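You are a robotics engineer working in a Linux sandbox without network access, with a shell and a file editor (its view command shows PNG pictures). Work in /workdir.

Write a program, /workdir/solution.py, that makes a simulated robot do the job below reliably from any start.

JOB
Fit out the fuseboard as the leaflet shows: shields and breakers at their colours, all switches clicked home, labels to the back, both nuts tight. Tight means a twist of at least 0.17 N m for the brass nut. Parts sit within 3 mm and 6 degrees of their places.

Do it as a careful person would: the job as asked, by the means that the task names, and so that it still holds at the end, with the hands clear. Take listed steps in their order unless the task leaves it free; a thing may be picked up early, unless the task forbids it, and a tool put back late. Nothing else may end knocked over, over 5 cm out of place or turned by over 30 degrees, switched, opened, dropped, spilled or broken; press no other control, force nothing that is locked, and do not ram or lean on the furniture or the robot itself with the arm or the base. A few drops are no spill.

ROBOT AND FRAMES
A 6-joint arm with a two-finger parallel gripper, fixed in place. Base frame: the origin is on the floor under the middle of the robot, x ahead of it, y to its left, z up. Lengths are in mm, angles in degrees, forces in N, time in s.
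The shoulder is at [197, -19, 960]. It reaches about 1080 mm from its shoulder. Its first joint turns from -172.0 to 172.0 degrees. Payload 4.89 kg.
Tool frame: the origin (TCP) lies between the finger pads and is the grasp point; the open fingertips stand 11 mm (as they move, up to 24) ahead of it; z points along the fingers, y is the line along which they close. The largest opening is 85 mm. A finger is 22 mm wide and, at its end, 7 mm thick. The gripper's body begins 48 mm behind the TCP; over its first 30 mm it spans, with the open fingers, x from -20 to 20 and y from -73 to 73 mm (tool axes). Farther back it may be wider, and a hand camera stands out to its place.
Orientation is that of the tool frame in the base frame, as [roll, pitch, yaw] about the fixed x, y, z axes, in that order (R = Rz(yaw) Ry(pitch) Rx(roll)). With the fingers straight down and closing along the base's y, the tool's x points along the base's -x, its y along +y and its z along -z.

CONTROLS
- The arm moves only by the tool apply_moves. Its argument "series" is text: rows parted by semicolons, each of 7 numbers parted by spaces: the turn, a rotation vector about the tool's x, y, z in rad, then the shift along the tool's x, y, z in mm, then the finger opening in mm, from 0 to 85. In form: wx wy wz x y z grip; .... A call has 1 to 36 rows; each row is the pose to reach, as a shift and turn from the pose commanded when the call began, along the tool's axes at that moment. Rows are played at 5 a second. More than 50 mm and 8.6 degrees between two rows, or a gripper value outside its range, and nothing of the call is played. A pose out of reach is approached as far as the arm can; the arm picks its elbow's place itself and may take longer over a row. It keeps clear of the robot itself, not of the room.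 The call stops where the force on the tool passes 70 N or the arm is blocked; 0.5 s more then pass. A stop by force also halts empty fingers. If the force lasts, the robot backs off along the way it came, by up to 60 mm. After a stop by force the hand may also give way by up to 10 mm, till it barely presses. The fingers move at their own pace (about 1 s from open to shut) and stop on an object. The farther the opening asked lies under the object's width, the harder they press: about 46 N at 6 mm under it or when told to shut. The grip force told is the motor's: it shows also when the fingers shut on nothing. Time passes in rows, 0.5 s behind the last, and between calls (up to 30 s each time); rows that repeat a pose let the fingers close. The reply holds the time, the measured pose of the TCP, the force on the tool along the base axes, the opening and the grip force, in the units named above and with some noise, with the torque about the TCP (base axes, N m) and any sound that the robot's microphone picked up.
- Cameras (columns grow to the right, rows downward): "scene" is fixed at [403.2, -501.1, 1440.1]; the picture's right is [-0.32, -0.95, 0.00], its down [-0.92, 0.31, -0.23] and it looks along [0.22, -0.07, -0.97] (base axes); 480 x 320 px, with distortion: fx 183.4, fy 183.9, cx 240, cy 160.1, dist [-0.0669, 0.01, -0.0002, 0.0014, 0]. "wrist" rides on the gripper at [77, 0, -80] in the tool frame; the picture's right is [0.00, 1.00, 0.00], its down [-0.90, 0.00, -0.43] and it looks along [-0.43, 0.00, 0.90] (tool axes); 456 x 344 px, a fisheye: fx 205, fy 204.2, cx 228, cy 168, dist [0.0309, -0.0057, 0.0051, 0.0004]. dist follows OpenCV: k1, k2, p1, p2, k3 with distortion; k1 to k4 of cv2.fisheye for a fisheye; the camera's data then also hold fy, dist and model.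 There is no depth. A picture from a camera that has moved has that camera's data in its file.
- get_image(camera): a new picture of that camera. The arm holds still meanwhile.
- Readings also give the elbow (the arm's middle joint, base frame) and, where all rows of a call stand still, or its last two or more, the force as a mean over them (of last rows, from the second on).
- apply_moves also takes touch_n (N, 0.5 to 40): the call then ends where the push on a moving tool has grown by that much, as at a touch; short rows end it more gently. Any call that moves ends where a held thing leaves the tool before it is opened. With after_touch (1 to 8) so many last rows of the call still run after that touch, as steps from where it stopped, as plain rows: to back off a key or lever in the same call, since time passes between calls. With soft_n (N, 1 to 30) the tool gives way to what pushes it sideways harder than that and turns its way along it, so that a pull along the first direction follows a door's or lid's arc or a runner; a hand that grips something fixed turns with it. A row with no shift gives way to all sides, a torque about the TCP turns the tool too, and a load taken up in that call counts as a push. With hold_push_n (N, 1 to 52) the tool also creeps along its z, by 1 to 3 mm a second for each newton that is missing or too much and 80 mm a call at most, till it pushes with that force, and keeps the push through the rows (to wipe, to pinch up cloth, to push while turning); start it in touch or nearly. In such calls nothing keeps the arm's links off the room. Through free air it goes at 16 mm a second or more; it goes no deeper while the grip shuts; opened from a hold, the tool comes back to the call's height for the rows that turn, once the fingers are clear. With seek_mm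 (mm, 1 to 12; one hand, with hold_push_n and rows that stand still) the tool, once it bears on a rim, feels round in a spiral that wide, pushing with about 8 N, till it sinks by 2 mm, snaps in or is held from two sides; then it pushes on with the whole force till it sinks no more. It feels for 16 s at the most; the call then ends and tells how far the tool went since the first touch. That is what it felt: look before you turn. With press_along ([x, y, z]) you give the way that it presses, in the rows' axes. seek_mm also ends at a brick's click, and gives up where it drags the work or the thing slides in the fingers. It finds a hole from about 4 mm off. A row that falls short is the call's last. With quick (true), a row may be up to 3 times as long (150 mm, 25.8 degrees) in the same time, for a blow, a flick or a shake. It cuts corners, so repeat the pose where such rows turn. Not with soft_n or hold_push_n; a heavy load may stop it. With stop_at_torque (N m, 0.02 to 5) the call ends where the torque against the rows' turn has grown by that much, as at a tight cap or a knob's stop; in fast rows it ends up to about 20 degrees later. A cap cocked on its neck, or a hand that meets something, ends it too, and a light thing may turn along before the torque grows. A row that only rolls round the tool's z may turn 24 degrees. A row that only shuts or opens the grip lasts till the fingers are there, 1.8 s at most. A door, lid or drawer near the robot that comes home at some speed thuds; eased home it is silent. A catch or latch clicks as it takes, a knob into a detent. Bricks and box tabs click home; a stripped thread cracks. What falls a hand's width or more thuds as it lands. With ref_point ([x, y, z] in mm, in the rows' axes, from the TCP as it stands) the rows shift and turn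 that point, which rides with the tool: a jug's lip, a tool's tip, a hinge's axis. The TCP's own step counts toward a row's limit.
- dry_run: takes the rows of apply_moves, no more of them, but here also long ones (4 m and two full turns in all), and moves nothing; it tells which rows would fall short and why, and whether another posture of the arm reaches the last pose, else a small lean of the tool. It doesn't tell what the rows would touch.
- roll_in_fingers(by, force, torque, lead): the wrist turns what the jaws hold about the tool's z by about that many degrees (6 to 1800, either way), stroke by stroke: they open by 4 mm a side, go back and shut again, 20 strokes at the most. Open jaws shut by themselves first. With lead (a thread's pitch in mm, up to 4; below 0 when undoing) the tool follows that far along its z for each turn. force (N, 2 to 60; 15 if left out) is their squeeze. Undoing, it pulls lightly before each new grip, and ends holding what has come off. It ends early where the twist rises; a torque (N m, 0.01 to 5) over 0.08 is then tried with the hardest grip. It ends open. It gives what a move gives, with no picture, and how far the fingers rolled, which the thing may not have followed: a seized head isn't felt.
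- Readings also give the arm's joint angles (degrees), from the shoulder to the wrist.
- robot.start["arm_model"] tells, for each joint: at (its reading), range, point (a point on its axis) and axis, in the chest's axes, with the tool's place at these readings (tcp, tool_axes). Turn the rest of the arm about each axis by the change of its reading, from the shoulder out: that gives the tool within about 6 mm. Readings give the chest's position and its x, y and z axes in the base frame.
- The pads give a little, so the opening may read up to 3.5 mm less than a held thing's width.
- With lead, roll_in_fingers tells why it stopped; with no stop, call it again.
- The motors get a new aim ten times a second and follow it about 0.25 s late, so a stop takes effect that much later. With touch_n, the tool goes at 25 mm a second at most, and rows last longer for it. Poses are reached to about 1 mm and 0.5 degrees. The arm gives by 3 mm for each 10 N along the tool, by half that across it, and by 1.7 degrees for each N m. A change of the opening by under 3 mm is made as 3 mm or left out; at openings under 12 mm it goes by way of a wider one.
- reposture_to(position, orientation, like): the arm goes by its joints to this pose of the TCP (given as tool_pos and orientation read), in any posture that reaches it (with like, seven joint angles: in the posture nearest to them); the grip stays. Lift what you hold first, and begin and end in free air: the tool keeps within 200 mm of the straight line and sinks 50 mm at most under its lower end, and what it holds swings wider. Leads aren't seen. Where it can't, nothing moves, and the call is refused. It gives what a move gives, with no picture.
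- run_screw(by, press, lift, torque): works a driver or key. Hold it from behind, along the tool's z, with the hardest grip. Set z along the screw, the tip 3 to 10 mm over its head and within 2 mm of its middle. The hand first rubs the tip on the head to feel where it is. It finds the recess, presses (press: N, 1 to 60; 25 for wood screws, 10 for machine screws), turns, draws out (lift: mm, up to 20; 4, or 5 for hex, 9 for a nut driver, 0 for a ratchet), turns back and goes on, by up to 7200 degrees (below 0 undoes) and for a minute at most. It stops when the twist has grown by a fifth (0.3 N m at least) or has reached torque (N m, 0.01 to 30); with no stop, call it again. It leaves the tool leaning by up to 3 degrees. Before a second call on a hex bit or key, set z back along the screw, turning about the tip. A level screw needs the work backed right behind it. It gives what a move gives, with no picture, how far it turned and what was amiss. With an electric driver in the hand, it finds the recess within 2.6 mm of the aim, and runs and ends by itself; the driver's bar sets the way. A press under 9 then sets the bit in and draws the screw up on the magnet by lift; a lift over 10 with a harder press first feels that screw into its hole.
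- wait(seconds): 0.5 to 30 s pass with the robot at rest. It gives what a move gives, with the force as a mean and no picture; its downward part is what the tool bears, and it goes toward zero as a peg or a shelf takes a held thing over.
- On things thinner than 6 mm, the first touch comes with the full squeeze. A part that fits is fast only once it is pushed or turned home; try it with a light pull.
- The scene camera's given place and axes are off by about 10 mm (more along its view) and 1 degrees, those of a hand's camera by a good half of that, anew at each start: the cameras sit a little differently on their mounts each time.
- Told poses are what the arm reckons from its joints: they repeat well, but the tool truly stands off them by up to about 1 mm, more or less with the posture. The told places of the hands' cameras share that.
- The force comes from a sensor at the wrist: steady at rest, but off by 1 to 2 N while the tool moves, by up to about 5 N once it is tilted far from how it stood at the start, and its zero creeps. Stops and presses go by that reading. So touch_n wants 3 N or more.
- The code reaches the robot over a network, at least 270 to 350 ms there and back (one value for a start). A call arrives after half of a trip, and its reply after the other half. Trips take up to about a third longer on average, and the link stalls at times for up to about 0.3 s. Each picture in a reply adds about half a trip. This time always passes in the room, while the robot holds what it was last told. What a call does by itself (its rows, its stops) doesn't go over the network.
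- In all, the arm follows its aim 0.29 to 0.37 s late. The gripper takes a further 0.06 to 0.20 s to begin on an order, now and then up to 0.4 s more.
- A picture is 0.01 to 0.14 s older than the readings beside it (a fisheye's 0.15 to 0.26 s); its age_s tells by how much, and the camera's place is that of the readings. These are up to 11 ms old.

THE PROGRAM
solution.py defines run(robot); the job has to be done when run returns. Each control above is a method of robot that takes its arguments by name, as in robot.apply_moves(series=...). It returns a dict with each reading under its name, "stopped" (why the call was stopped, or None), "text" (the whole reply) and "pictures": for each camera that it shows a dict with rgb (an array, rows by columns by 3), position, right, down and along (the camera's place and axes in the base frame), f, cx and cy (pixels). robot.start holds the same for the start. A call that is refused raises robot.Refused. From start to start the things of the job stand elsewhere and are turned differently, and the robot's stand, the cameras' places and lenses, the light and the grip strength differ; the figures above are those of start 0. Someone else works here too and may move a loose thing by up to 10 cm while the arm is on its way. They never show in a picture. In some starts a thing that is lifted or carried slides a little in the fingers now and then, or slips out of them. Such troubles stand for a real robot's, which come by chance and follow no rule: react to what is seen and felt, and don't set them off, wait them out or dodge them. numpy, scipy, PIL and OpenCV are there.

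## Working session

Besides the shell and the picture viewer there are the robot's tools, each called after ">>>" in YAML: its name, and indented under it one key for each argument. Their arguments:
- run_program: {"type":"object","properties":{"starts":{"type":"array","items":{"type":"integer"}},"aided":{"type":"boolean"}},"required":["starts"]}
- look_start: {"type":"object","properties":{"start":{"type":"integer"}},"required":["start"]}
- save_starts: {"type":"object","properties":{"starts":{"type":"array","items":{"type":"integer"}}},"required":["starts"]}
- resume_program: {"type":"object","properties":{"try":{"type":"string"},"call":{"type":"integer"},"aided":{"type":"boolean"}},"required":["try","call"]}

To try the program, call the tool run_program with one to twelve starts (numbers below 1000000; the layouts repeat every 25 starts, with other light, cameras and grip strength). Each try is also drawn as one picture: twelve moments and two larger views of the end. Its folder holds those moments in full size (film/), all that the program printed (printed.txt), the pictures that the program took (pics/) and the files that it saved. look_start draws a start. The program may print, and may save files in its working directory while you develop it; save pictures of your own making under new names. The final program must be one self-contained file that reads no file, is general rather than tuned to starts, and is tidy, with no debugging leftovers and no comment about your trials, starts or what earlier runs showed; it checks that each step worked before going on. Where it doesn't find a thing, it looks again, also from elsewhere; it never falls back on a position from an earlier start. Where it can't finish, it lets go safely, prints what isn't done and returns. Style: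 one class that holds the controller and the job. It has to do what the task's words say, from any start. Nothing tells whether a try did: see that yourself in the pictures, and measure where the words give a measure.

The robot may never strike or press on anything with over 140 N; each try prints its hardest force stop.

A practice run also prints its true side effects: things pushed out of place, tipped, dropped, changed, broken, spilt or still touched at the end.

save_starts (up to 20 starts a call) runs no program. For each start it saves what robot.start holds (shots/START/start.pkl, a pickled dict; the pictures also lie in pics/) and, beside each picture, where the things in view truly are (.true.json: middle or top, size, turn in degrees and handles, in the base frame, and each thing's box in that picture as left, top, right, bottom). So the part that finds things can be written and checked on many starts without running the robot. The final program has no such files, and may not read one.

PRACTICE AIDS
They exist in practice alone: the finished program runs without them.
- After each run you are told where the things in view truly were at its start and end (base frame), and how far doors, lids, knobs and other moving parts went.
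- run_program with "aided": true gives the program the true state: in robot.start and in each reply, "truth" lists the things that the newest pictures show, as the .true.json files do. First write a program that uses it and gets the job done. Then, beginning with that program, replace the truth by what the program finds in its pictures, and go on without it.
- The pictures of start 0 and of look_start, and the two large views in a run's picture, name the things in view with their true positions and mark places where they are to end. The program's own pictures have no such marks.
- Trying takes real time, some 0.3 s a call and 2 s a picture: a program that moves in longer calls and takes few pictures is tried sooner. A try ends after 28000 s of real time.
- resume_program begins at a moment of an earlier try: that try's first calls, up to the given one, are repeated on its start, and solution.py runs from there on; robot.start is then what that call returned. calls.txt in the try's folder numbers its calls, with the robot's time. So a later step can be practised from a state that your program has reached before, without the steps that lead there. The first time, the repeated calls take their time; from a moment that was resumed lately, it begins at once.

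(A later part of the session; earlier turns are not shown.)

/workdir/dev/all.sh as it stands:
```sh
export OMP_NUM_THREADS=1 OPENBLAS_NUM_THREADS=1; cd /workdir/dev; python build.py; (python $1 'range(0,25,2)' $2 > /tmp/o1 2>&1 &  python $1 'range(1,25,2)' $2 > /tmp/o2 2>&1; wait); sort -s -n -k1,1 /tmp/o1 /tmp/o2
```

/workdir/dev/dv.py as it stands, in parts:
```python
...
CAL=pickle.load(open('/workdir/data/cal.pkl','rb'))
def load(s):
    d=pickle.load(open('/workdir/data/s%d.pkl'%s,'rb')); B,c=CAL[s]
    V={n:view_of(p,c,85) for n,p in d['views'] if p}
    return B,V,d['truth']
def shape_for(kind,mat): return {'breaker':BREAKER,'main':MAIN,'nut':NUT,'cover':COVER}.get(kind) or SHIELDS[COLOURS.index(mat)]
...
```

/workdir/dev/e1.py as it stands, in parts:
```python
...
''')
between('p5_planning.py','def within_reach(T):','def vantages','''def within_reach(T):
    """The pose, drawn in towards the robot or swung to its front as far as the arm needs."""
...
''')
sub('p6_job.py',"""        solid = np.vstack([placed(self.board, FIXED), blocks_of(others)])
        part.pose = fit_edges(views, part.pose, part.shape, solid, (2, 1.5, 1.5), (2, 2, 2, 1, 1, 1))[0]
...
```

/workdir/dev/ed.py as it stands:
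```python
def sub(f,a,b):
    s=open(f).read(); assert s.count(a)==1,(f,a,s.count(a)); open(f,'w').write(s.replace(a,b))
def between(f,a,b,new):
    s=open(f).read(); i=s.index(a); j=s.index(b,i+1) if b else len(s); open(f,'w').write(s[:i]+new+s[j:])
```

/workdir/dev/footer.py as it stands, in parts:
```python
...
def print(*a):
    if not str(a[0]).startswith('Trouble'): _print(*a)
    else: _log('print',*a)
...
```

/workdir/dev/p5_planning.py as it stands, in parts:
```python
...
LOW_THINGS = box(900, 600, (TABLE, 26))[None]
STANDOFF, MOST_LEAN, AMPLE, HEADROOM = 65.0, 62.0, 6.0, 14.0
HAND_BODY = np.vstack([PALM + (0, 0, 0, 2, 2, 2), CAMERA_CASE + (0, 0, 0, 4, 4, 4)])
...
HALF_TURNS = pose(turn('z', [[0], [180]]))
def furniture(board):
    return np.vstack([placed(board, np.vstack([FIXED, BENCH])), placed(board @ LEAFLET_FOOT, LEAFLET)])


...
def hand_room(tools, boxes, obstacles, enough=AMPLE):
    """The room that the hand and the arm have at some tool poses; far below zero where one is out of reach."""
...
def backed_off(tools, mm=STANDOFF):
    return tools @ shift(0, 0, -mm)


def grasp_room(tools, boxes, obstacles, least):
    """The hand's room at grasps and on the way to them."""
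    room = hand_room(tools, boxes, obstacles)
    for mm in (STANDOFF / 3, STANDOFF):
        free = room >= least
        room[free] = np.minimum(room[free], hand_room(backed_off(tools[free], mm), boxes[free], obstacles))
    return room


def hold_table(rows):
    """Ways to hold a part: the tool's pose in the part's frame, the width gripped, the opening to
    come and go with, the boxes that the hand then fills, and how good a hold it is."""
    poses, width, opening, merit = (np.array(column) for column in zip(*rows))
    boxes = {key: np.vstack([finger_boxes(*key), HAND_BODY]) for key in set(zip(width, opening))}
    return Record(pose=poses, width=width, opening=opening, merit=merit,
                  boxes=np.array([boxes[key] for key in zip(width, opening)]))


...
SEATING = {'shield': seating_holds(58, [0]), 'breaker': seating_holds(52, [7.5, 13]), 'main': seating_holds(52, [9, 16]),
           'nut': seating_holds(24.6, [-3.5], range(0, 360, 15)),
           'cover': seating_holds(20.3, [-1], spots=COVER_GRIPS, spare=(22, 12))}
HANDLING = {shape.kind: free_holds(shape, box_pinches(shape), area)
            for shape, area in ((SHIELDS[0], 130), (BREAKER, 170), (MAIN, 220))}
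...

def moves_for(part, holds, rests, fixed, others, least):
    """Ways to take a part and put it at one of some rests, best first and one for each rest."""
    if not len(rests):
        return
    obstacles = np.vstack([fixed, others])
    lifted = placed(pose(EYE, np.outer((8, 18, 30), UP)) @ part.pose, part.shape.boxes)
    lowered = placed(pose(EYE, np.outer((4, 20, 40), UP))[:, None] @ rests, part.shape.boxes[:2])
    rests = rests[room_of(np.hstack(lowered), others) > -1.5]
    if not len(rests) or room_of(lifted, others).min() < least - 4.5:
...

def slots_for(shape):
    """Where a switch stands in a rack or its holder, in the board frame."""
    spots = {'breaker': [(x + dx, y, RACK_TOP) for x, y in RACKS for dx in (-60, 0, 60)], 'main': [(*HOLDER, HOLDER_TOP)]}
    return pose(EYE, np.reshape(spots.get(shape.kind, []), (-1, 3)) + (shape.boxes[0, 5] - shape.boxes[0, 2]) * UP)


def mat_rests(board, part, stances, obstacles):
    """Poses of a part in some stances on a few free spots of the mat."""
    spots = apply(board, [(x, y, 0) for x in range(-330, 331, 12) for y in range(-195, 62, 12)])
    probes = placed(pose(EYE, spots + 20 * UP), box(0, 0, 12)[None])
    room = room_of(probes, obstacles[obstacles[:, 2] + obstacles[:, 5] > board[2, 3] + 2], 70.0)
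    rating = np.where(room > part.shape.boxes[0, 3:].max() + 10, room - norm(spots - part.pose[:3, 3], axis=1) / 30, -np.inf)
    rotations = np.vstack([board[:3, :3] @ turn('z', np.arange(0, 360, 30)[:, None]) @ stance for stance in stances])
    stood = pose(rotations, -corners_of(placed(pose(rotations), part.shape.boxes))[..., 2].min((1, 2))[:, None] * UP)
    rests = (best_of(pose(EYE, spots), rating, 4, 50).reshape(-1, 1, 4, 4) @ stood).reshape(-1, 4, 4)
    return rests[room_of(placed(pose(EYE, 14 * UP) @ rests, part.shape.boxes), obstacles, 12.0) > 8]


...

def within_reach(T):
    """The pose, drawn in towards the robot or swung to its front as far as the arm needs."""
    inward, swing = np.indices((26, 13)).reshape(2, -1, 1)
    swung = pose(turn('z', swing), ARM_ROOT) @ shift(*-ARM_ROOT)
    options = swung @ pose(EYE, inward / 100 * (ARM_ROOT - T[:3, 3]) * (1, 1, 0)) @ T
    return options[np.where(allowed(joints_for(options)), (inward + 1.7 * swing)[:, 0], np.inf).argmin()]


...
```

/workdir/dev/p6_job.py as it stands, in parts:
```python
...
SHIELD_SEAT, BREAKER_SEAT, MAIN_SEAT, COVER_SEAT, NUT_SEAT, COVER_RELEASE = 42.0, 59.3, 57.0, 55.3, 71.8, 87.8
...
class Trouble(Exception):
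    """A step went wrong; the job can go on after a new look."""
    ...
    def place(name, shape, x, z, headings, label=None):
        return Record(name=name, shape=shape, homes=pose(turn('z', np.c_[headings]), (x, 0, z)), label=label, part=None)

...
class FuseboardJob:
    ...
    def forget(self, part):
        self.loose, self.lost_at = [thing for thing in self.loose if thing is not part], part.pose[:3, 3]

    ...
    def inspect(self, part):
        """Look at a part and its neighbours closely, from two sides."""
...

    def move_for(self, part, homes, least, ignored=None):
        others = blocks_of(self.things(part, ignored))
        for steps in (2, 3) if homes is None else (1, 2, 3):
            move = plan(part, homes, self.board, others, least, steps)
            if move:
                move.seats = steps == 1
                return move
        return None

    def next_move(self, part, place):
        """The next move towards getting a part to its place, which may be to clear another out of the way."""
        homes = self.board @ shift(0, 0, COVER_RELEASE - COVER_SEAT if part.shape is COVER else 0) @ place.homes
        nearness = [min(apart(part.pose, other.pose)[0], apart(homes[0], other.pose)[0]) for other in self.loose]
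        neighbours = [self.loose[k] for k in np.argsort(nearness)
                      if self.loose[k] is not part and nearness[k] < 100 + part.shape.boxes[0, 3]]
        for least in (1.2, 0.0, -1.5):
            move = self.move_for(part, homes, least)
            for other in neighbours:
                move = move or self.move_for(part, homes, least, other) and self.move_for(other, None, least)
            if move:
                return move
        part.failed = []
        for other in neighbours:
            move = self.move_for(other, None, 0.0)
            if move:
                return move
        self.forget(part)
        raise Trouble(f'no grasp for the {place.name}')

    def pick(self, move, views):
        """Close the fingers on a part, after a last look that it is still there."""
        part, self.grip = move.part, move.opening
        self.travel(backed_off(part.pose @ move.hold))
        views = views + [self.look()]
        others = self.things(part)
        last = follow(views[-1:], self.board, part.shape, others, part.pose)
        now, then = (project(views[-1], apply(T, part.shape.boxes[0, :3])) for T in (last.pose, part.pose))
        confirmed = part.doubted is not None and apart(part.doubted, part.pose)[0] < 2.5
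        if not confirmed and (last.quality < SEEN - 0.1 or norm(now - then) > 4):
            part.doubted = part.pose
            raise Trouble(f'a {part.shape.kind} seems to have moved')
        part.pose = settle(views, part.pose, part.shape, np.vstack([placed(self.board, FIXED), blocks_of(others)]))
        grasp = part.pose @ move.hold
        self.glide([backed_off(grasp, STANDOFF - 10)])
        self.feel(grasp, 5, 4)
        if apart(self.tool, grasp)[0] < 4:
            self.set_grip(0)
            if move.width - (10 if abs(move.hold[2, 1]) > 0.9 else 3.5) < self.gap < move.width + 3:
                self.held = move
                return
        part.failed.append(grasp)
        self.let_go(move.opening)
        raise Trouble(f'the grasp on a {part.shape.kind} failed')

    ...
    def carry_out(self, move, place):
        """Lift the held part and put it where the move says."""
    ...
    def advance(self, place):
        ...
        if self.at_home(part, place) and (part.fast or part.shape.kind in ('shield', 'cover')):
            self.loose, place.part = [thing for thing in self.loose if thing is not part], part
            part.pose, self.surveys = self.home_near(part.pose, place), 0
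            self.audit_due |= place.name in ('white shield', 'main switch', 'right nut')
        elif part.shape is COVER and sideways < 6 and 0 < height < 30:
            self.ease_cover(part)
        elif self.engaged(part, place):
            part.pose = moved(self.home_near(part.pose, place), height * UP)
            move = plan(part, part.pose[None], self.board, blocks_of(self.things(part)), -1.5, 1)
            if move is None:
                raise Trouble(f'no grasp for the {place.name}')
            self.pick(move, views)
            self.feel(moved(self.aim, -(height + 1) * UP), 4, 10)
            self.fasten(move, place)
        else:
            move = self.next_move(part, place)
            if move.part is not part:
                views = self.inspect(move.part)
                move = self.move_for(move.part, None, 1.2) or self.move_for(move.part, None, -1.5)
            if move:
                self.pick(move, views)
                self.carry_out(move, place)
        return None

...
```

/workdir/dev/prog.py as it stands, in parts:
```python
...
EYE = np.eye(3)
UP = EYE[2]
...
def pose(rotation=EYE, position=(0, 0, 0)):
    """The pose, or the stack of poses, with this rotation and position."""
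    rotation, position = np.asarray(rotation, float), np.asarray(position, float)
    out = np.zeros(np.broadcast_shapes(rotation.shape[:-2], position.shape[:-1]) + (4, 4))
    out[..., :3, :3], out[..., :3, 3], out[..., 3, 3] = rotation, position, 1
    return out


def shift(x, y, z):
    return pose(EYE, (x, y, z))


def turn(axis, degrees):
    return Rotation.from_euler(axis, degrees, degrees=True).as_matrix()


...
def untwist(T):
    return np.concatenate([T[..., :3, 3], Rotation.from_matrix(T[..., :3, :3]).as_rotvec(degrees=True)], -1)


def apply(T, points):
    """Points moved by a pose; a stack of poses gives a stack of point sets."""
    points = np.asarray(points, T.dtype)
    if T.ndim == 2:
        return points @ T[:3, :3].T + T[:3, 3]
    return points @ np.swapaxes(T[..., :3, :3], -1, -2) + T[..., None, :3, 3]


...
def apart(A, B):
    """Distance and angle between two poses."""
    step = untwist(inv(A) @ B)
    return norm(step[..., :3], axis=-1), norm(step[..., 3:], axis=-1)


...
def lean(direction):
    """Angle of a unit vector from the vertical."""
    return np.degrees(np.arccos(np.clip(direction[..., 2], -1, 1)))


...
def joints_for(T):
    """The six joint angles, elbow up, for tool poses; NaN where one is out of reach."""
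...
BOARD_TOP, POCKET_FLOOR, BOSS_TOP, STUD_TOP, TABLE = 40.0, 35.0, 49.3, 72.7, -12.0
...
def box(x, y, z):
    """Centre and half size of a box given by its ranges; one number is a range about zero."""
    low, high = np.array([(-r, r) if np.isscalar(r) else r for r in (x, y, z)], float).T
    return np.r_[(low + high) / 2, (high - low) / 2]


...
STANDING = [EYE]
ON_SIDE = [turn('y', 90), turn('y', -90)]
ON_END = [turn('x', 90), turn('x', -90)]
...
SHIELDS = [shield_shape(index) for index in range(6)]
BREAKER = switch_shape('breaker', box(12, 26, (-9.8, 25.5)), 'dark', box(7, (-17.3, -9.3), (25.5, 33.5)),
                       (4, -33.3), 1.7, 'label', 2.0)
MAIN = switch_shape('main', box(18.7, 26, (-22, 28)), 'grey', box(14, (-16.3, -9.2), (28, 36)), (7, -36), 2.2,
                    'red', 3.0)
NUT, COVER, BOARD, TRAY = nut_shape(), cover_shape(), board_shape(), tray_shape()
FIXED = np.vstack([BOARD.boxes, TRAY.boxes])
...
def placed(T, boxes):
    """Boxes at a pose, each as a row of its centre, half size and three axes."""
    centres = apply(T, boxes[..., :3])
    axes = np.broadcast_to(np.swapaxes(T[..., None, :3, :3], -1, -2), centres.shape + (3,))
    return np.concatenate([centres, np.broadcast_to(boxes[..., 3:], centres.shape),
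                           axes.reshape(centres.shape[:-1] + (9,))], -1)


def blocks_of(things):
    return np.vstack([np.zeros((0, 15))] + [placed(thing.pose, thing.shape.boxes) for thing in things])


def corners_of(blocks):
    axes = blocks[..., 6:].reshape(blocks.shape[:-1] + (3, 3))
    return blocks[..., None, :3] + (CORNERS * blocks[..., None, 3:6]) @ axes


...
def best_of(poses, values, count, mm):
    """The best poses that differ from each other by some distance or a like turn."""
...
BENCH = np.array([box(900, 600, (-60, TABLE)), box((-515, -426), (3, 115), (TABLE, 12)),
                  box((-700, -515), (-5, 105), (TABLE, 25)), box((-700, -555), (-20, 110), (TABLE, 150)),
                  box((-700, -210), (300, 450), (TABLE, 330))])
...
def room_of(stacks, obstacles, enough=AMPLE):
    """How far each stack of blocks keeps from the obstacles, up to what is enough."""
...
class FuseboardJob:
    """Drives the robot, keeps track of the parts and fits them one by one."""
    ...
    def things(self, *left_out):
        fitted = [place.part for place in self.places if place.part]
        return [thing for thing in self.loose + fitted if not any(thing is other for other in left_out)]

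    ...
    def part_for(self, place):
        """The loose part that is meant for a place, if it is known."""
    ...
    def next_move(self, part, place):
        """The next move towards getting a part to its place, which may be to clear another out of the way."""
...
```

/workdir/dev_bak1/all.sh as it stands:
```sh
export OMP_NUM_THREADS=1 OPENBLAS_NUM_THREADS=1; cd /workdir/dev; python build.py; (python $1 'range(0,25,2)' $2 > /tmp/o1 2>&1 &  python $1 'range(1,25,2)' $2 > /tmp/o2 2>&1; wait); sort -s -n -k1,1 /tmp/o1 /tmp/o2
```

View /tmp/a.png

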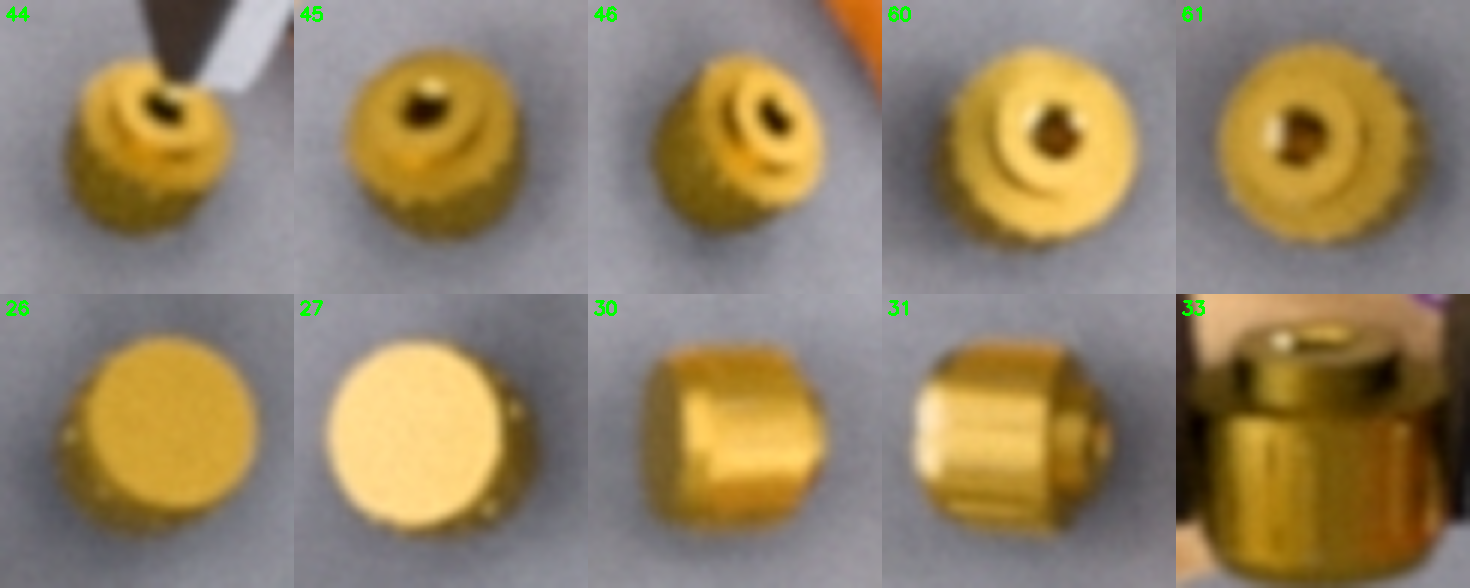

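```bash
cd /workdir/dev; cat > t_drop.py <<'EOF'
from dv import *
import sys,os
class R: start=dict(orientation=[180,0,180],tool_pos=[0,0,0],finger_gap=85,contact_force=[0,0,0],text='',stopped=None)
FLIP=turn('x',180)
ST={'shield':[EYE,FLIP,turn('y',90),turn('y',-90)],'breaker':ON_SIDE*3+ON_END,'main':ON_SIDE*2+ON_END,'nut':[EYE,FLIP,turn('y',90),turn('y',90)]}
def state(s,k,rng):
    B,c=CAL[s]; j=FuseboardJob(R); j.board=B
    j.loose=[Record(shape=shape_for(a,m),pose=T,label=l,failed=[],doubted=None,fast=False) for a,m,T,l in pickle.load(open('../data/g%d.pkl'%s,'rb'))]
    for pl in j.places[:k]:
        p=j.part_for(pl); pl.part=p; p.pose=B@pl.homes[0]; j.loose=[q for q in j.loose if q is not p]
    pl=j.places[k]; p=j.part_for(pl); a=apply(inv(B),p.pose[:3,3])[:2]; b=pl.homes[0][:2,3]
    obs=np.vstack([placed(B,np.vstack([FIXED,BENCH[:2]])),blocks_of(j.things(p))])
    for _ in range(500):
        xy=a+rng.random()*(b-a)+rng.normal(0,50,2); si=rng.integers(len(ST[p.shape.kind]))
        if xy[1]<-235 or xy[1]>120 or xy[0]>372: continue
        Rm=turn('z',rng.uniform(0,360))@ST[p.shape.kind][si]
        zs=np.arange(130,-12,-0.5); Ts=B@pose(Rm,np.c_[np.tile(xy,(len(zs),1)),zs])
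        r=room_of(placed(Ts,p.shape.boxes),obs); i=np.argmax(r<0)-1; T=Ts[i]
        bl=placed(T,p.shape.boxes[:1]); low=corners_of(bl)[0]; low=low[low[:,2]<low[:,2].min()+1]; mid=low.mean(0)
        pr=mid+0.5*(low-mid)-1.5*UP
        if p.shape is NUT and si==0: pr=pr-4.3*UP
        if (room_of(placed(pose(EYE,pr),box(.1,.1,.1)[None]),obs)<0).all():
            if zs[i]>75 and rng.random()<0.8: continue
            p.pose=T; return j,pl,p,si
def attempt(j,pl,p,rng,n=8):
    txt=''
    for _ in range(n):
        try: m=j.next_move(p,pl)
        except Trouble: return txt+'X'
        if m.seats: return txt
        txt+='(%s%d %d/%d)'%('' if m.part is p else 'B'+m.part.shape.kind[0],m.width,lean(-(m.part.pose@m.hold)[:3,2]),lean(-(m.rest@m.hold)[:3,2]))
        rest=getattr(m,'lands',m.rest)
        m.part.pose=rest if m.slotted else pose(turn('z',rng.normal(0,4))@rest[:3,:3],rest[:3,3]+rng.normal(0,1,3)*(2,2,.5))
    return txt+'LOOP'
if __name__=='__main__':
  for s in eval(sys.argv[1]):
    for k in eval(sys.argv[2]):
        rng=np.random.default_rng(s*100+k+(int(os.environ.get('SEED',0))*10000)); j,pl,p,si=state(s,k,rng); t0=time.time(); at=untwist(inv(j.board)@p.pose)
        txt=attempt(j,pl,p,rng)
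        print(s,k,p.shape.kind,'st%d'%si,at[:3].round(),'%.1fs'%(time.time()-t0),'n%d'%txt.count('('),txt,flush=True)
EOF
cat > stat.sh <<'EOF'
cat /tmp/o1 /tmp/o2 | awk '{k=$3; n[k]++; if($0~/X$|LOOP$/) f[k]++; else {for(i=4;i<=NF;i++) if($i~/^n[0-9]/) m[k]+=substr($i,2)}; for(i=4;i<=NF;i++) if($i~/^[0-9.]+s$/) t[k]+=$i} END{for(k in n) printf "%s n=%d fail=%d moves=%.2f t=%.1f\n",k,n[k],f[k],m[k]/(n[k]-f[k]),t[k]/n[k]}'
EOF
time bash all.sh t_drop.py '(0,1,3,5,6,8,10,11,12,14,15)' | grep "X$\|LOOP$\|Error" | cut -c1-130 | head -70; bash stat.sh
```

```text
AttributeError: 'NoneType' object has no attribute 'pose'
2 6 breaker st7 [202.  87.  26.] 0.4s n0 X
3 1 shield st1 [-198.   -8.    8.] 27.7s n8 (Bn24 12/14)(Bn24 0/0)(Bn24 13/14)(Bn24 0/0)(Bn24 0/0)(Bn24 0/0)(Bn24 0/0)(Bn24 0/0)LO
3 14 nut st2 [-183.    2.   12.] 7.8s n2 (Bn24 13/14)(Bn24 0/0)X
4 0 shield st1 [-323. -138.    8.] 12.1s n8 (Bs26 2/0)(Bs26 0/0)(Bs58 0/0)(Bs58 0/0)(Bs58 0/0)(Bs58 0/0)(Bs58 0/0)(Bs58 0/0)LOOP
5 0 shield st1 [-204.    3.    7.] 25.7s n8 (Bs58 0/0)(Bn24 3/0)(Bn24 5/0)(Bn24 0/0)(Bs26 1/0)(Bs58 0/0)(Bs58 0/0)(Bs58 0/0)LOOP
5 1 shield st1 [-247.  -27.    7.] 27.1s n8 (Bs26 0/0)(Bs58 0/0)(Bs58 0/0)(Bs58 0/0)(Bs58 0/0)(Bs58 0/0)(Bs58 0/0)(Bs58 0/0)LOOP
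6 0 shield st3 [-112.   79.   14.] 0.3s n0 X
6 6 breaker st7 [185.  -7.  26.] 4.0s n8 (Bb52 0/0)(Bb52 0/0)(Bb52 0/0)(Bb52 0/0)(Bb52 0/0)(Bb52 0/0)(Bb52 0/0)(Bb52 0/0)LOOP
7 0 shield st1 [-370.   15.    8.] 16.6s n8 (Bm52 0/0)(Bm52 0/0)(Bm52 0/0)(Bm52 0/0)(Bm52 0/0)(Bm52 0/0)(Bm52 0/0)(Bm52 0/0)LOOP
7 1 shield st3 [-124.  -42.   53.] 6.0s n8 (58 15/15)(58 0/0)(58 0/0)(58 0/0)(58 0/0)(58 0/0)(58 0/0)(58 29/60)LOOP
9 14 nut st3 [-125.  -65.   52.] 1.3s n0 X
11 0 shield st3 [-337. -109.   13.] 15.7s n8 (Bs26 0/0)(Bs26 0/0)(Bs26 0/0)(Bs26 0/0)(Bs26 0/0)(Bs26 0/0)(Bs26 0/0)(Bs26 0/0)LOOP
11 1 shield st2 [-267.  -69.   13.] 8.0s n8 (58 0/0)(58 0/0)(58 0/0)(58 0/0)(58 0/0)(58 0/0)(58 0/0)(58 0/0)LOOP
13 0 shield st1 [-289.  -76.   22.] 60.5s n8 (Bs58 0/0)(Bs26 1/0)(Bs26 0/0)(Bs26 0/0)(Bs26 0/0)(Bs26 0/0)(Bs26 0/0)(Bs26 0/0)LOOP
13 1 shield st3 [-56.   3.  48.] 2.8s n0 X
13 15 nut st1 [-204.   -7.   11.] 2.7s n0 X
17 1 shield st1 [-213.  -45.    7.] 18.1s n8 (Bs26 0/0)(Bn24 3/0)(Bn24 0/0)(Bn24 0/0)(Bn24 0/0)(Bn24 0/0)(Bn24 0/0)(Bn24 0/0)LOOP
17 12 main st4 [-111.   84.   26.] 1.5s n1 (Bn24 3/0)X
19 12 main st5 [-5. 86. 27.] 0.5s n0 X
19 15 nut st3 [68. 40. 74.] 0.9s n0 X
21 1 shield st1 [-143.  -26.   47.] 2.0s n1 (Bn24 5/0)X
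21 14 nut st1 [-206.   29.   11.] 13.2s n2 (Bn24 7/0)(Bn24 0/0)X
23 0 shield st2 [-82. -51.  53.] 4.1s n0 X
23 5 shield st1 [-203. -176.    7.] 0.5s n0 X
23 12 main st4 [-313.   19.   44.] 3.2s n2 (Bn24 11/15)(Bn24 0/0)X
 n=2 fail=0 moves=0.00 t=0.0
line n=2 fail=0 moves=0.00 t=0.0
recent n=1 fail=0 moves=0.00 t=0.0
nut n=30 fail=5 moves=1.32 t=1.9
main n=15 fail=3 moves=1.42 t=0.5
breaker n=62 fail=2 moves=1.43 t=0.3
shield n=64 fail=15 moves=1.71 t=4.6
a=apply(inv(B),p.pose[:3,3])[:2]; n=1 fail=0 moves=0.00 t=0.0
object n=1 fail=0 moves=0.00 t=0.0
t0=time.time(); n=1 fail=0 moves=0.00 t=0.0
real	5m38.969s
user	6m19.665s
sys	0m1.911s
```

```bash
cd /workdir/dev; rm -rf ../dev_bak2; mkdir ../dev_bak2; cp p*.py footer.py ../dev_bak2/; python - <<'EOF'
from ed import *
f='p5_planning.py'
between(f,'def grasp_room(','def hold_table','''def ease_at(tools, boxes, obstacles, least):
    """How easy some grasps are, by the hand's lean and its room there and on the way;
    minus infinity where it has less room than the least."""
    leaning = lean(-tools[:, :3, 2])
    room = np.where(leaning < MOST_LEAN, AMPLE, -99.0)
    for mm in (0, STANDOFF / 3, STANDOFF):
        free = np.flatnonzero(room >= least)
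        for some in np.array_split(free, len(free) // 1000 + 1):
            room[some] = np.minimum(room[some], hand_room(backed_off(tools[some], mm), boxes[some], obstacles))
    return np.where(room >= least, 0.6 * room - (leaning / 35) ** 2, -np.inf)


def promise_of(holds, shape, rests, least):
    """For each rest and hold, the ease that the ground under the part allows at best."""
    ups, index = np.unique(rests[:, 2, :3].round(3), axis=0, return_inverse=True)
    hand, own = corners_of(placed(holds.pose, holds.boxes)), corners_of(placed(pose(), shape.boxes))
    room = np.minimum((hand @ ups.T).min((1, 2)) - (own @ ups.T).min((0, 1)), AMPLE)
    leaning = np.degrees(np.arccos(np.clip(-holds.pose[:, :3, 2] @ ups.T, -1, 1)))
    return np.where((room >= least) & (leaning < MOST_LEAN), 0.6 * room - (leaning / 35) ** 2, -np.inf).T[index.ravel()]


def ease_table(holds, shape, rests, obstacles, least):
    """For each rest and hold, how easy it is."""
    ease = promise_of(holds, shape, rests, least)
    rest, hold = np.nonzero(np.isfinite(ease))
    ease[rest, hold] = ease_at(rests[rest] @ holds.pose[hold], holds.boxes[hold], obstacles, least)
    return ease


def some_of(holds, chosen):
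    return Record(**{name: column[chosen] for name, column in vars(holds).items()})


''')
between(f,'def moves_for(','def slots_for','''UPSIDE_DOWN = [turn('y', 180)]
STEADY = {'shield': STANDING + ON_SIDE[:1] + UPSIDE_DOWN, 'nut': STANDING + ON_SIDE[:1] + UPSIDE_DOWN,
          'breaker': ON_SIDE + ON_END, 'main': ON_SIDE + ON_END}


def thinned(holds, shape):
    """Enough holds to look ahead with: of those that differ only by a slide or the opening, the best
    for each set of stances in which it keeps off the ground."""
    body = Record(boxes=shape.boxes[:2 if shape is NUT else 1])
    holds = some_of(holds, np.argsort(0.3 * (holds.opening - holds.width) - holds.merit))
    clear = np.isfinite(promise_of(holds, body, pose(STANDING + STEADY[shape.kind]), 2.0))
    keys = np.c_[np.rint(20 * holds.pose[:, :3, :3]).reshape(-1, 9), holds.width, clear.T].astype(int)
    return some_of(holds, np.unique(keys, axis=0, return_index=True)[1])


def best_move(part, holds, rests, worth, fixed, others, least):
    """The best way to take a part and put it at one of some rests, which each have their worth; or None."""
    obstacles, picks = np.vstack([fixed, others]), part.pose @ holds.pose
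    lifted = placed(pose(EYE, np.outer((8, 18, 30), UP)) @ part.pose, part.shape.boxes)
    if not np.isfinite(worth).any() or room_of(lifted, others).min() < least - 4.5:
        return None
    taking = holds.merit + ease_at(picks, holds.boxes, obstacles, least)
    for tried in part.failed:
        mm, degrees = apart(tried, picks)
        taking[(mm < 5) & (degrees < 20)] = -np.inf
    holds, taking = some_of(holds, np.isfinite(taking)), taking[np.isfinite(taking)]
    mm, degrees = apart(part.pose, rests)
    merit = taking + (worth - mm / 250 - degrees / 45 * (part.shape is COVER))[:, None]
    hope = merit + promise_of(holds, part.shape, rests, least)
    order = np.argsort(-hope, axis=None)[:np.isfinite(hope).sum()]
    for batch in (order[:600], order[600:5000:5], order[5000::len(order) // 2000 + 1]):
        rest, hold = np.unravel_index(batch, hope.shape)
        puts = rests[rest] @ holds.pose[hold]
        wrist, before = joints_for(puts)[:, 5], joints_for(part.pose @ holds.pose[hold])[:, 5]
        value = merit[rest, hold] + ease_at(puts, holds.boxes[hold], obstacles, least)
        if np.isfinite(value).any():
            k = np.nanargmax(value - (abs(wrist - before) + abs(wrist) / 2) / 150)
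            return Record(part=part, rest=rests[rest[k]], hold=holds.pose[hold[k]], width=holds.width[hold[k]],
                          opening=holds.opening[hold[k]], boxes=holds.boxes[hold[k]], seats=False)
    return None


''')
between(f,'def mat_rests(','def within_reach','''def mat_rests(board, part, stances, obstacles, shunned=()):
    """Poses of a part in some stances on a few free spots of the mat and on the front of the board,
    each at 24 headings. The spots keep away from the shunned points."""
    spots = apply(board, [(x, y, 0) for x in range(-330, 331, 12) for y in range(-195, 62, 12)])
    probes = placed(pose(EYE, spots + 20 * UP), box(0, 0, 12)[None])
    room = room_of(probes, obstacles[obstacles[:, 2] + obstacles[:, 5] > board[2, 3] + 2], 70.0)
    for point in shunned:
        room[norm(spots - point, axis=1) < 140] = 0
    rating = np.where(room > part.shape.boxes[0, 3:].max() + 10, room - norm(spots - part.pose[:3, 3], axis=1) / 30, -np.inf)
    spots = np.vstack([best_of(pose(EYE, spots), rating, 5, 50).reshape(-1, 4, 4),
                       pose(EYE, apply(board, BOARD_FRONT[:0 if shunned else None]))])
    rotations = board[:3, :3] @ turn('z', np.arange(0, 360, 15)[:, None]) @ np.array(stances)[:, None]
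    stood = pose(rotations) @ shift(*-part.shape.boxes[0, :3])
    stood[..., 2, 3] -= corners_of(placed(stood, part.shape.boxes))[..., 2].min((-1, -2))
    return (spots[:, None, None] @ stood).reshape(-1, 4, 4)


def vacancy(shape, rests, obstacles, least=-1.5):
    """Zero for each rest that a part can be let down into, else minus infinity."""
    lowered = placed(pose(EYE, np.outer((4, 20, 40), UP))[:, None] @ rests, shape.boxes[:2])
    return np.where(room_of(np.hstack(lowered), obstacles) > least, 0.0, -np.inf)


def staging_for(part, board, fixed, others, shunned=()):
    """The rests at which a part can be left for a while, what each is worth in itself, and which of them
    are slots. Also, for each, itself and the rests that the part may turn to when it is let go."""
    slots = (board @ slots_for(part.shape)[:, None] @ HALF_TURNS).reshape(-1, 4, 4)
    lying = mat_rests(board, part, STEADY[part.shape.kind], np.vstack([fixed, others]), shunned)
    rests, index = np.vstack([lying, slots]), np.arange(len(lying) + len(slots))
    slotted = index >= len(lying)
    worth = np.r_[vacancy(part.shape, lying, np.vstack([fixed, others]), 3.5) - (lying[:, 2, 3] - board[2, 3]) / 25,
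                  vacancy(part.shape, slots, others)]
    beside = [np.where(slotted, index, index // 24 * 24 + (index + step) % 24) for step in (-1, 0, 1)]
    return Record(rests=rests, worth=worth, slotted=slotted, beside=np.array(beside))


def staged_move(part, staging, worth, fixed, others, least):
    """The best move to a staging rest that differs from how the part lies; or None."""
    change = norm((staging.rests - part.pose)[:, :3] * ((0, 0, 50, 1) if part.shape is NUT else (35, 35, 35, 1)), axis=(1, 2))
    move = best_move(part, HANDLING[part.shape.kind], staging.rests, np.where(change > 30, worth, -np.inf), fixed, others, least)
    if move:
        move.slotted = (apart(move.rest, staging.rests[staging.slotted])[0] < 1).any()
    return move


def plan(part, homes, board, others, least):
    """The first of the fewest moves that bring a part to one of its homes; or None. It works back from
    the homes: a rest is worth as much as the best move on from there."""
    fixed, shape = furniture(board), part.shape
    obstacles, holds, goals, worth = np.vstack([fixed, others]), SEATING[shape.kind], homes, vacancy(shape, homes, others)
    move = best_move(part, holds, homes, worth, fixed, others, least)
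    if move:
        move.seats = True
    handling = HANDLING[shape.kind]
    if move or shape is COVER or np.isinf(ease_at(part.pose @ handling.pose, handling.boxes, obstacles, least)).all():
        return move
    staging = staging_for(part, board, fixed, others)
    vacant = np.isfinite(staging.worth)
    for _ in range(3):
        useful = np.isfinite(worth)
        onward = holds.merit + (ease_table(holds, shape, goals[useful], obstacles, least) + worth[useful, None]).max(0, initial=-np.inf)
        holds, onward = some_of(holds, np.isfinite(onward)), onward[np.isfinite(onward)]
        worth = staging.worth.copy()
        worth[vacant] += (ease_table(holds, shape, staging.rests[vacant], obstacles, least) + onward).max(1, initial=-np.inf)
        goals, worth, holds = staging.rests, worth[staging.beside].min(0), thinned(handling, shape)
        move = staged_move(part, staging, worth, fixed, others, least)
        if move:
            return move
    return None


def plan_aside(part, shunned, board, others, least):
    """A move that takes a part away from some points, upright if that can be; or None."""
    if part.shape is COVER:
        return None
    fixed = furniture(board)
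    staging = staging_for(part, board, fixed, others, shunned)
    return staged_move(part, staging, staging.worth + 4 * staging.rests[:, 2, 2], fixed, others, least)


''')
sub(f,"STANDOFF, MOST_LEAN","BOARD_FRONT = np.array([(x, -52, BOARD_TOP) for x in (-100, 0, 100)])\nSTANDOFF, MOST_LEAN")
f='p6_job.py'
between(f,'    def move_for(','    def pick(','''    def next_move(self, part, place):
        """The next move towards getting a part to its place, which may be to clear another out of the way."""
        homes = self.board @ shift(0, 0, COVER_RELEASE - COVER_SEAT if part.shape is COVER else 0) @ place.homes
        shunned = (part.pose[:3, 3], homes[0, :3, 3])
        nearness = [norm(other.pose[:3, 3] - shunned, axis=1).min() for other in self.loose]
        neighbours = [self.loose[k] for k in np.argsort(nearness)
                      if self.loose[k] is not part and nearness[k] < 100 + part.shape.boxes[0, 3]]

        def own(least, ignored=None):
            return plan(part, homes, self.board, blocks_of(self.things(part, ignored)), least)

        def aside(least, other):
            return plan_aside(other, shunned, self.board, blocks_of(self.things(other)), least)

        for least in (1.2, 0.0, -1.5):
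            move = own(least)
            for other in neighbours:
                move = move or own(least, other) and aside(least, other)
            if move:
                return move
        part.failed = []
        for other in neighbours:
            move = aside(0.0, other)
            if move:
                return move
        self.forget(part)
        raise Trouble(f'no grasp for the {place.name}')

''')
sub(f,'''            move = plan(part, part.pose[None], self.board, blocks_of(self.things(part)), -1.5, 1)
''','''            move = best_move(part, SEATING[part.shape.kind], part.pose[None], np.zeros(1), furniture(self.board),
                             blocks_of(self.things(part)), -1.5)
''')
sub(f,'''                views = self.inspect(move.part)
                move = self.move_for(move.part, None, 1.2) or self.move_for(move.part, None, -1.5)
            if move:
                self.pick(move, views)
                self.carry_out(move, place)
''','''                views = self.inspect(move.part)
            self.pick(move, views)
            self.carry_out(move, place)
''')
sub('t_drop.py',"        rng=np.random.default_rng(s*100+k+(int(os.environ.get('SEED',0))*10000)); j,pl,p,si=state(s,k,rng); t0","        rng=np.random.default_rng(s*100+k+(int(os.environ.get('SEED',0))*10000))\n        try: j,pl,p,si=state(s,k,rng)\n        except (AttributeError,TypeError): continue\n        t0")
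EOF
python build.py; cat > t_tmp.py <<'EOF'
from dv import *
for sh in (SHIELDS[0],BREAKER,MAIN,NUT):
    t=time.time(); h=thinned(HANDLING[sh.kind],sh); print(sh.kind,len(HANDLING[sh.kind].pose),len(h.pose),time.time()-t)
EOF
python t_tmp.py; time python t_drop.py '[3,11]' '(0,1,14)'; time python t_plan2.py '[0,3]'
```

```text
shield 4104 152 0.04891037940979004
breaker 4864 258 0.0530238151550293
main 4740 228 0.038986921310424805
nut 15768 726 0.18284964561462402
3 0 shield st3 [-229.  -21.   14.] 70.5s n4 (Bn24 3/0)(Bs26 1/0)(Bs26 0/0)(Bn24 13/15)X
3 1 shield st1 [-198.   -8.    8.] 2.7s n3 (26 0/0)(58 59/30)(58 29/59)
3 14 nut st2 [-183.    2.   12.] 2.3s n1 (Bn24 13/14)X
11 0 shield st3 [-337. -109.   13.] 1.8s n2 (Bs26 0/0)(58 29/59)
11 1 shield st2 [-267.  -69.   13.] 0.8s n2 (58 0/0)(58 30/59)
11 14 nut st3 [-128.  -19.   74.] 5.8s n2 (24 19/19)(24 45/44)
0 2.5s
3 2.4s
real	1m24.751s
user	1m23.980s
sys	0m0.964s

real	0m5.560s
user	0m5.541s
sys	0m0.216s
```

```bash
cd /workdir/dev; cat > t_why.py <<'EOF'
from t_drop import *
def why(s,k,seed=0):
    rng=np.random.default_rng(s*100+k+seed*10000); j,pl,p,si=state(s,k,rng); B=j.board
    print(s,k,p.shape.kind,untwist(inv(B)@p.pose).round(),'x',(inv(B)@p.pose)[:3,0].round(1),'z',(inv(B)@p.pose)[:3,2].round(1))
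    print(' near',[(o.shape.kind,untwist(inv(B)@o.pose)[:3].round().tolist()) for o in j.things(p) if apart(o.pose,p.pose)[0]<80])
    h=HANDLING[p.shape.kind]; fixed=furniture(B); oth=blocks_of(j.things(p))
    for nm,ob in (('all',np.vstack([fixed,oth])),('fixed',fixed)):
        for least in (1.2,-1.5):
            e=ease_at(p.pose@h.pose,h.boxes,ob,least); ok=np.isfinite(e); print(' ',nm,least,ok.sum(),np.unique(h.width[ok]),np.unique(lean(-(p.pose@h.pose[ok])[:,:3,2]).round()))
    lifted = placed(pose(EYE, np.outer((8, 18, 30), UP)) @ p.pose, p.shape.boxes); print('  lift',room_of(lifted,oth))
    return j,pl,p
if __name__=='__main__':
    for a in eval(sys.argv[1]): why(*a)
EOF
python t_why.py '[(3,0),(3,14),(2,6),(6,0),(19,12),(13,15),(23,5)]'
```

```text
3 0 shield [-229.  -21.   14.  -68.  -70.  -68.] x [ 0. -0.  1.] z [-0.  1.  0.]
 near [('shield', [-225.0, -74.0, 7.0]), ('shield', [-285.0, -74.0, 7.0]), ('nut', [-245.0, 6.0, 10.0])]
  all 1.2 49 [58.] [ 0. 15. 30.]
  all -1.5 113 [58.] [ 0. 15. 30.]
  fixed 1.2 49 [58.] [ 0. 15. 30.]
  fixed -1.5 113 [58.] [ 0. 15. 30.]
  lift [3.6453266 4.217863  6.       ]
3 14 nut [-183.    2.   12.  -37.   85.   37.] x [ 0.  0. -1.] z [0.7 0.7 0. ]
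 near []
  all 1.2 0 [] []
  all -1.5 0 [] []
  fixed 1.2 0 [] []
  fixed -1.5 0 [] []
  lift [6.        6.        2.1826553]
2 6 breaker [202.  87.  26. -89.  11. -11.] x [ 1.  -0.3  0. ] z [0.3 1.  0. ]
 near []
  all 1.2 186 [24.] [ 0. 15. 30. 45.]
  all -1.5 240 [24.] [ 0. 15. 30. 45.]
  fixed 1.2 192 [24.] [ 0. 15. 30. 45.]
  fixed -1.5 246 [24.] [ 0. 15. 30. 45.]
  lift [6. 6. 6.]
6 0 shield [-112.   79.   14.   21.  -88.   21.] x [0. 0. 1.] z [-0.9 -0.5  0. ]
 near []
  all 1.2 0 [] []
  all -1.5 0 [] []
  fixed 1.2 0 [] []
  fixed -1.5 0 [] []
  lift [6. 6. 6.]
19 12 main [ -5.  86.  27. -62.  79. -79.] x [-0.2 -1.   0. ] z [ 1.  -0.2  0. ]
 near []
  all 1.2 8 [37.4] [0.]
  all -1.5 26 [37.4] [ 0. 15.]
  fixed 1.2 14 [37.4] [ 0. 15. 30.]
  fixed -1.5 49 [37.4] [ 0. 15. 30. 45.]
  lift [6. 6. 6.]
13 15 nut [-204.   -7.   11.  130.  124.    0.] x [ 0.  1. -0.] z [ 0. -0. -1.]
 near []
  all 1.2 502 [24.6] [ 0. 15. 30. 45. 60.]
  all -1.5 949 [24.6] [ 0. 15. 30. 45. 60.]
  fixed 1.2 973 [24.6] [ 0. 15. 30. 45. 60.]
  fixed -1.5 1688 [24.6] [ 0. 15. 30. 45. 60.]
  lift [6. 6. 6.]
23 5 shield [-203. -176.    7.  149.  101.    0.] x [ 0.4  0.9 -0. ] z [ 0. -0. -1.]
 near []
  all 1.2 80 [26.] [ 0. 15. 30. 45. 60.]
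  all -1.5 113 [26. 58.] [ 0. 15. 30. 45. 60.]
  fixed 1.2 120 [26. 58.] [ 0. 15. 30. 45. 60.]
  fixed -1.5 188 [26. 58.] [ 0. 15. 30. 45. 60.]
  lift [6. 6. 6.]
```

```bash
cd /workdir/dev; cat >> t_why.py <<'EOF'
def ladder(j,pl,part,least=1.2):
    board=j.board; others=blocks_of(j.things(part)); homes=board@pl.homes
    fixed, shape = furniture(board), part.shape
    obstacles, holds, goals, worth = np.vstack([fixed, others]), SEATING[shape.kind], homes, vacancy(shape, homes, others)
    staging = staging_for(part, board, fixed, others); vacant = np.isfinite(staging.worth); n=len(STEADY[shape.kind])
    L=~staging.slotted
    print('  spots',apply(inv(board),staging.rests[L][::24*n,:3,3]).round().tolist(),'vacant',vacant[L].reshape(-1,n,24).sum(2).tolist(),vacant[~L].sum())
    for _ in range(3):
        useful = np.isfinite(worth)
        onward = holds.merit + (ease_table(holds, shape, goals[useful], obstacles, least) + worth[useful, None]).max(0, initial=-np.inf)
        holds, onward = some_of(holds, np.isfinite(onward)), onward[np.isfinite(onward)]
        worth = staging.worth.copy()
        worth[vacant] += (ease_table(holds, shape, staging.rests[vacant], obstacles, least) + onward).max(1, initial=-np.inf)
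        a=np.isfinite(worth[L]).reshape(-1,n,24).sum((0,2))
        goals, worth, holds = staging.rests, worth[staging.beside].min(0), thinned(HANDLING[shape.kind], shape)
        print('  onward',len(onward),'ready',a,np.isfinite(worth[L]).reshape(-1,n,24).sum((0,2)),np.isfinite(worth[~L]).sum(),staged_move(part, staging, worth, fixed, others, least) is not None)
if __name__=='__main__':
    for a in eval(sys.argv[2]): ladder(*why(*a))
EOF
python t_why.py '[]' '[(3,0),(2,6),(19,12),(13,15),(23,5)]' | grep -v "fixed\|lift\|all"
```

```text
3 0 shield [-229.  -21.   14.  -68.  -70.  -68.] x [ 0. -0.  1.] z [-0.  1.  0.]
 near [('shield', [-225.0, -74.0, 7.0]), ('shield', [-285.0, -74.0, 7.0]), ('nut', [-245.0, 6.0, 10.0])]
  spots [[-210.0, -159.0, 7.0], [234.0, 57.0, 7.0], [294.0, 57.0, 7.0], [-100.0, -52.0, 47.0], [0.0, -52.0, 47.0], [100.0, -52.0, 47.0]] vacant [[24, 24, 24], [24, 24, 24], [24, 24, 24], [24, 24, 24], [24, 24, 24], [24, 24, 24]] 0
  onward 4 ready [120   0   0] [110   0   0] 0 False
  onward 20 ready [142  78   0] [138  67   0] 0 False
  onward 37 ready [142 122  20] [138 110   6] 0 False
2 6 breaker [202.  87.  26. -89.  11. -11.] x [ 1.  -0.3  0. ] z [0.3 1.  0. ]
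 near []
  spots [[-266.0, -63.0, 12.0], [-254.0, -123.0, 12.0], [-254.0, -183.0, 12.0], [-302.0, -99.0, 12.0], [-302.0, -159.0, 12.0], [-108.0, -52.0, 52.0], [-8.0, -52.0, 52.0], [92.0, -52.0, 52.0]] vacant [[24, 24, 24, 24], [24, 24, 24, 24], [24, 24, 24, 24], [24, 24, 24, 24], [24, 24, 24, 24], [1, 1, 12, 12], [1, 1, 12, 12], [24, 24, 24, 24]] 4
  onward 8 ready [0 0 0 0] [0 0 0 0] 4 False
  onward 24 ready [120 120   0   0] [99 99  0  0] 4 False
  onward 98 ready [146 146 168 168] [144 144 156 156] 4 True
19 12 main [ -5.  86.  27. -62.  79. -79.] x [-0.2 -1.   0. ] z [ 1.  -0.2  0. ]
 near []
  spots [[-261.0, -63.0, 19.0], [-249.0, -123.0, 19.0], [-297.0, -99.0, 19.0], [-249.0, -183.0, 19.0], [-297.0, -159.0, 19.0], [-103.0, -52.0, 59.0], [-3.0, -52.0, 59.0], [97.0, -52.0, 59.0]] vacant [[24, 24, 24, 24], [24, 24, 24, 24], [24, 24, 24, 24], [24, 24, 24, 24], [24, 24, 24, 24], [0, 0, 2, 2], [0, 0, 2, 2], [24, 24, 24, 24]] 2
  onward 8 ready [0 0 0 0] [0 0 0 0] 2 False
  onward 46 ready [129 129 115 115] [124 124 101 101] 2 True
  onward 144 ready [144 144 146 146] [144 144 144 144] 2 True
13 15 nut [-204.   -7.   11.  130.  124.    0.] x [ 0.  1. -0.] z [ 0. -0. -1.]
 near []
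  spots [[-258.0, -63.0, 11.0], [-246.0, -123.0, 11.0], [-294.0, -99.0, 11.0], [-198.0, -159.0, 11.0], [-138.0, -159.0, 11.0], [-100.0, -52.0, 51.0], [0.0, -52.0, 51.0], [100.0, -52.0, 51.0]] vacant [[24, 24, 24], [24, 24, 24], [24, 24, 24], [24, 24, 24], [24, 24, 24], [0, 0, 0], [0, 0, 0], [0, 0, 0]] 0
  onward 48 ready [120   0   0] [120   0   0] 0 False
  onward 184 ready [120  99   0] [120  89   0] 0 False
  onward 210 ready [120 120  87] [120 120  75] 0 True
23 5 shield [-203. -176.    7.  149.  101.    0.] x [ 0.4  0.9 -0. ] z [ 0. -0. -1.]
 near []
  spots [[-246.0, -171.0, 7.0], [-258.0, -111.0, 7.0], [-294.0, -195.0, 7.0], [-306.0, -135.0, 7.0], [-306.0, -75.0, 7.0], [-100.0, -52.0, 47.0], [-0.0, -52.0, 47.0], [100.0, -52.0, 47.0]] vacant [[24, 24, 24], [24, 24, 24], [24, 24, 24], [24, 24, 24], [24, 24, 24], [4, 8, 4], [2, 6, 2], [24, 24, 24]] 0
  onward 4 ready [150   0   0] [144   0   0] 0 False
  onward 20 ready [150 130   0] [144 110   0] 0 False
  onward 37 ready [150 158  28] [144 150  10] 0 True
```

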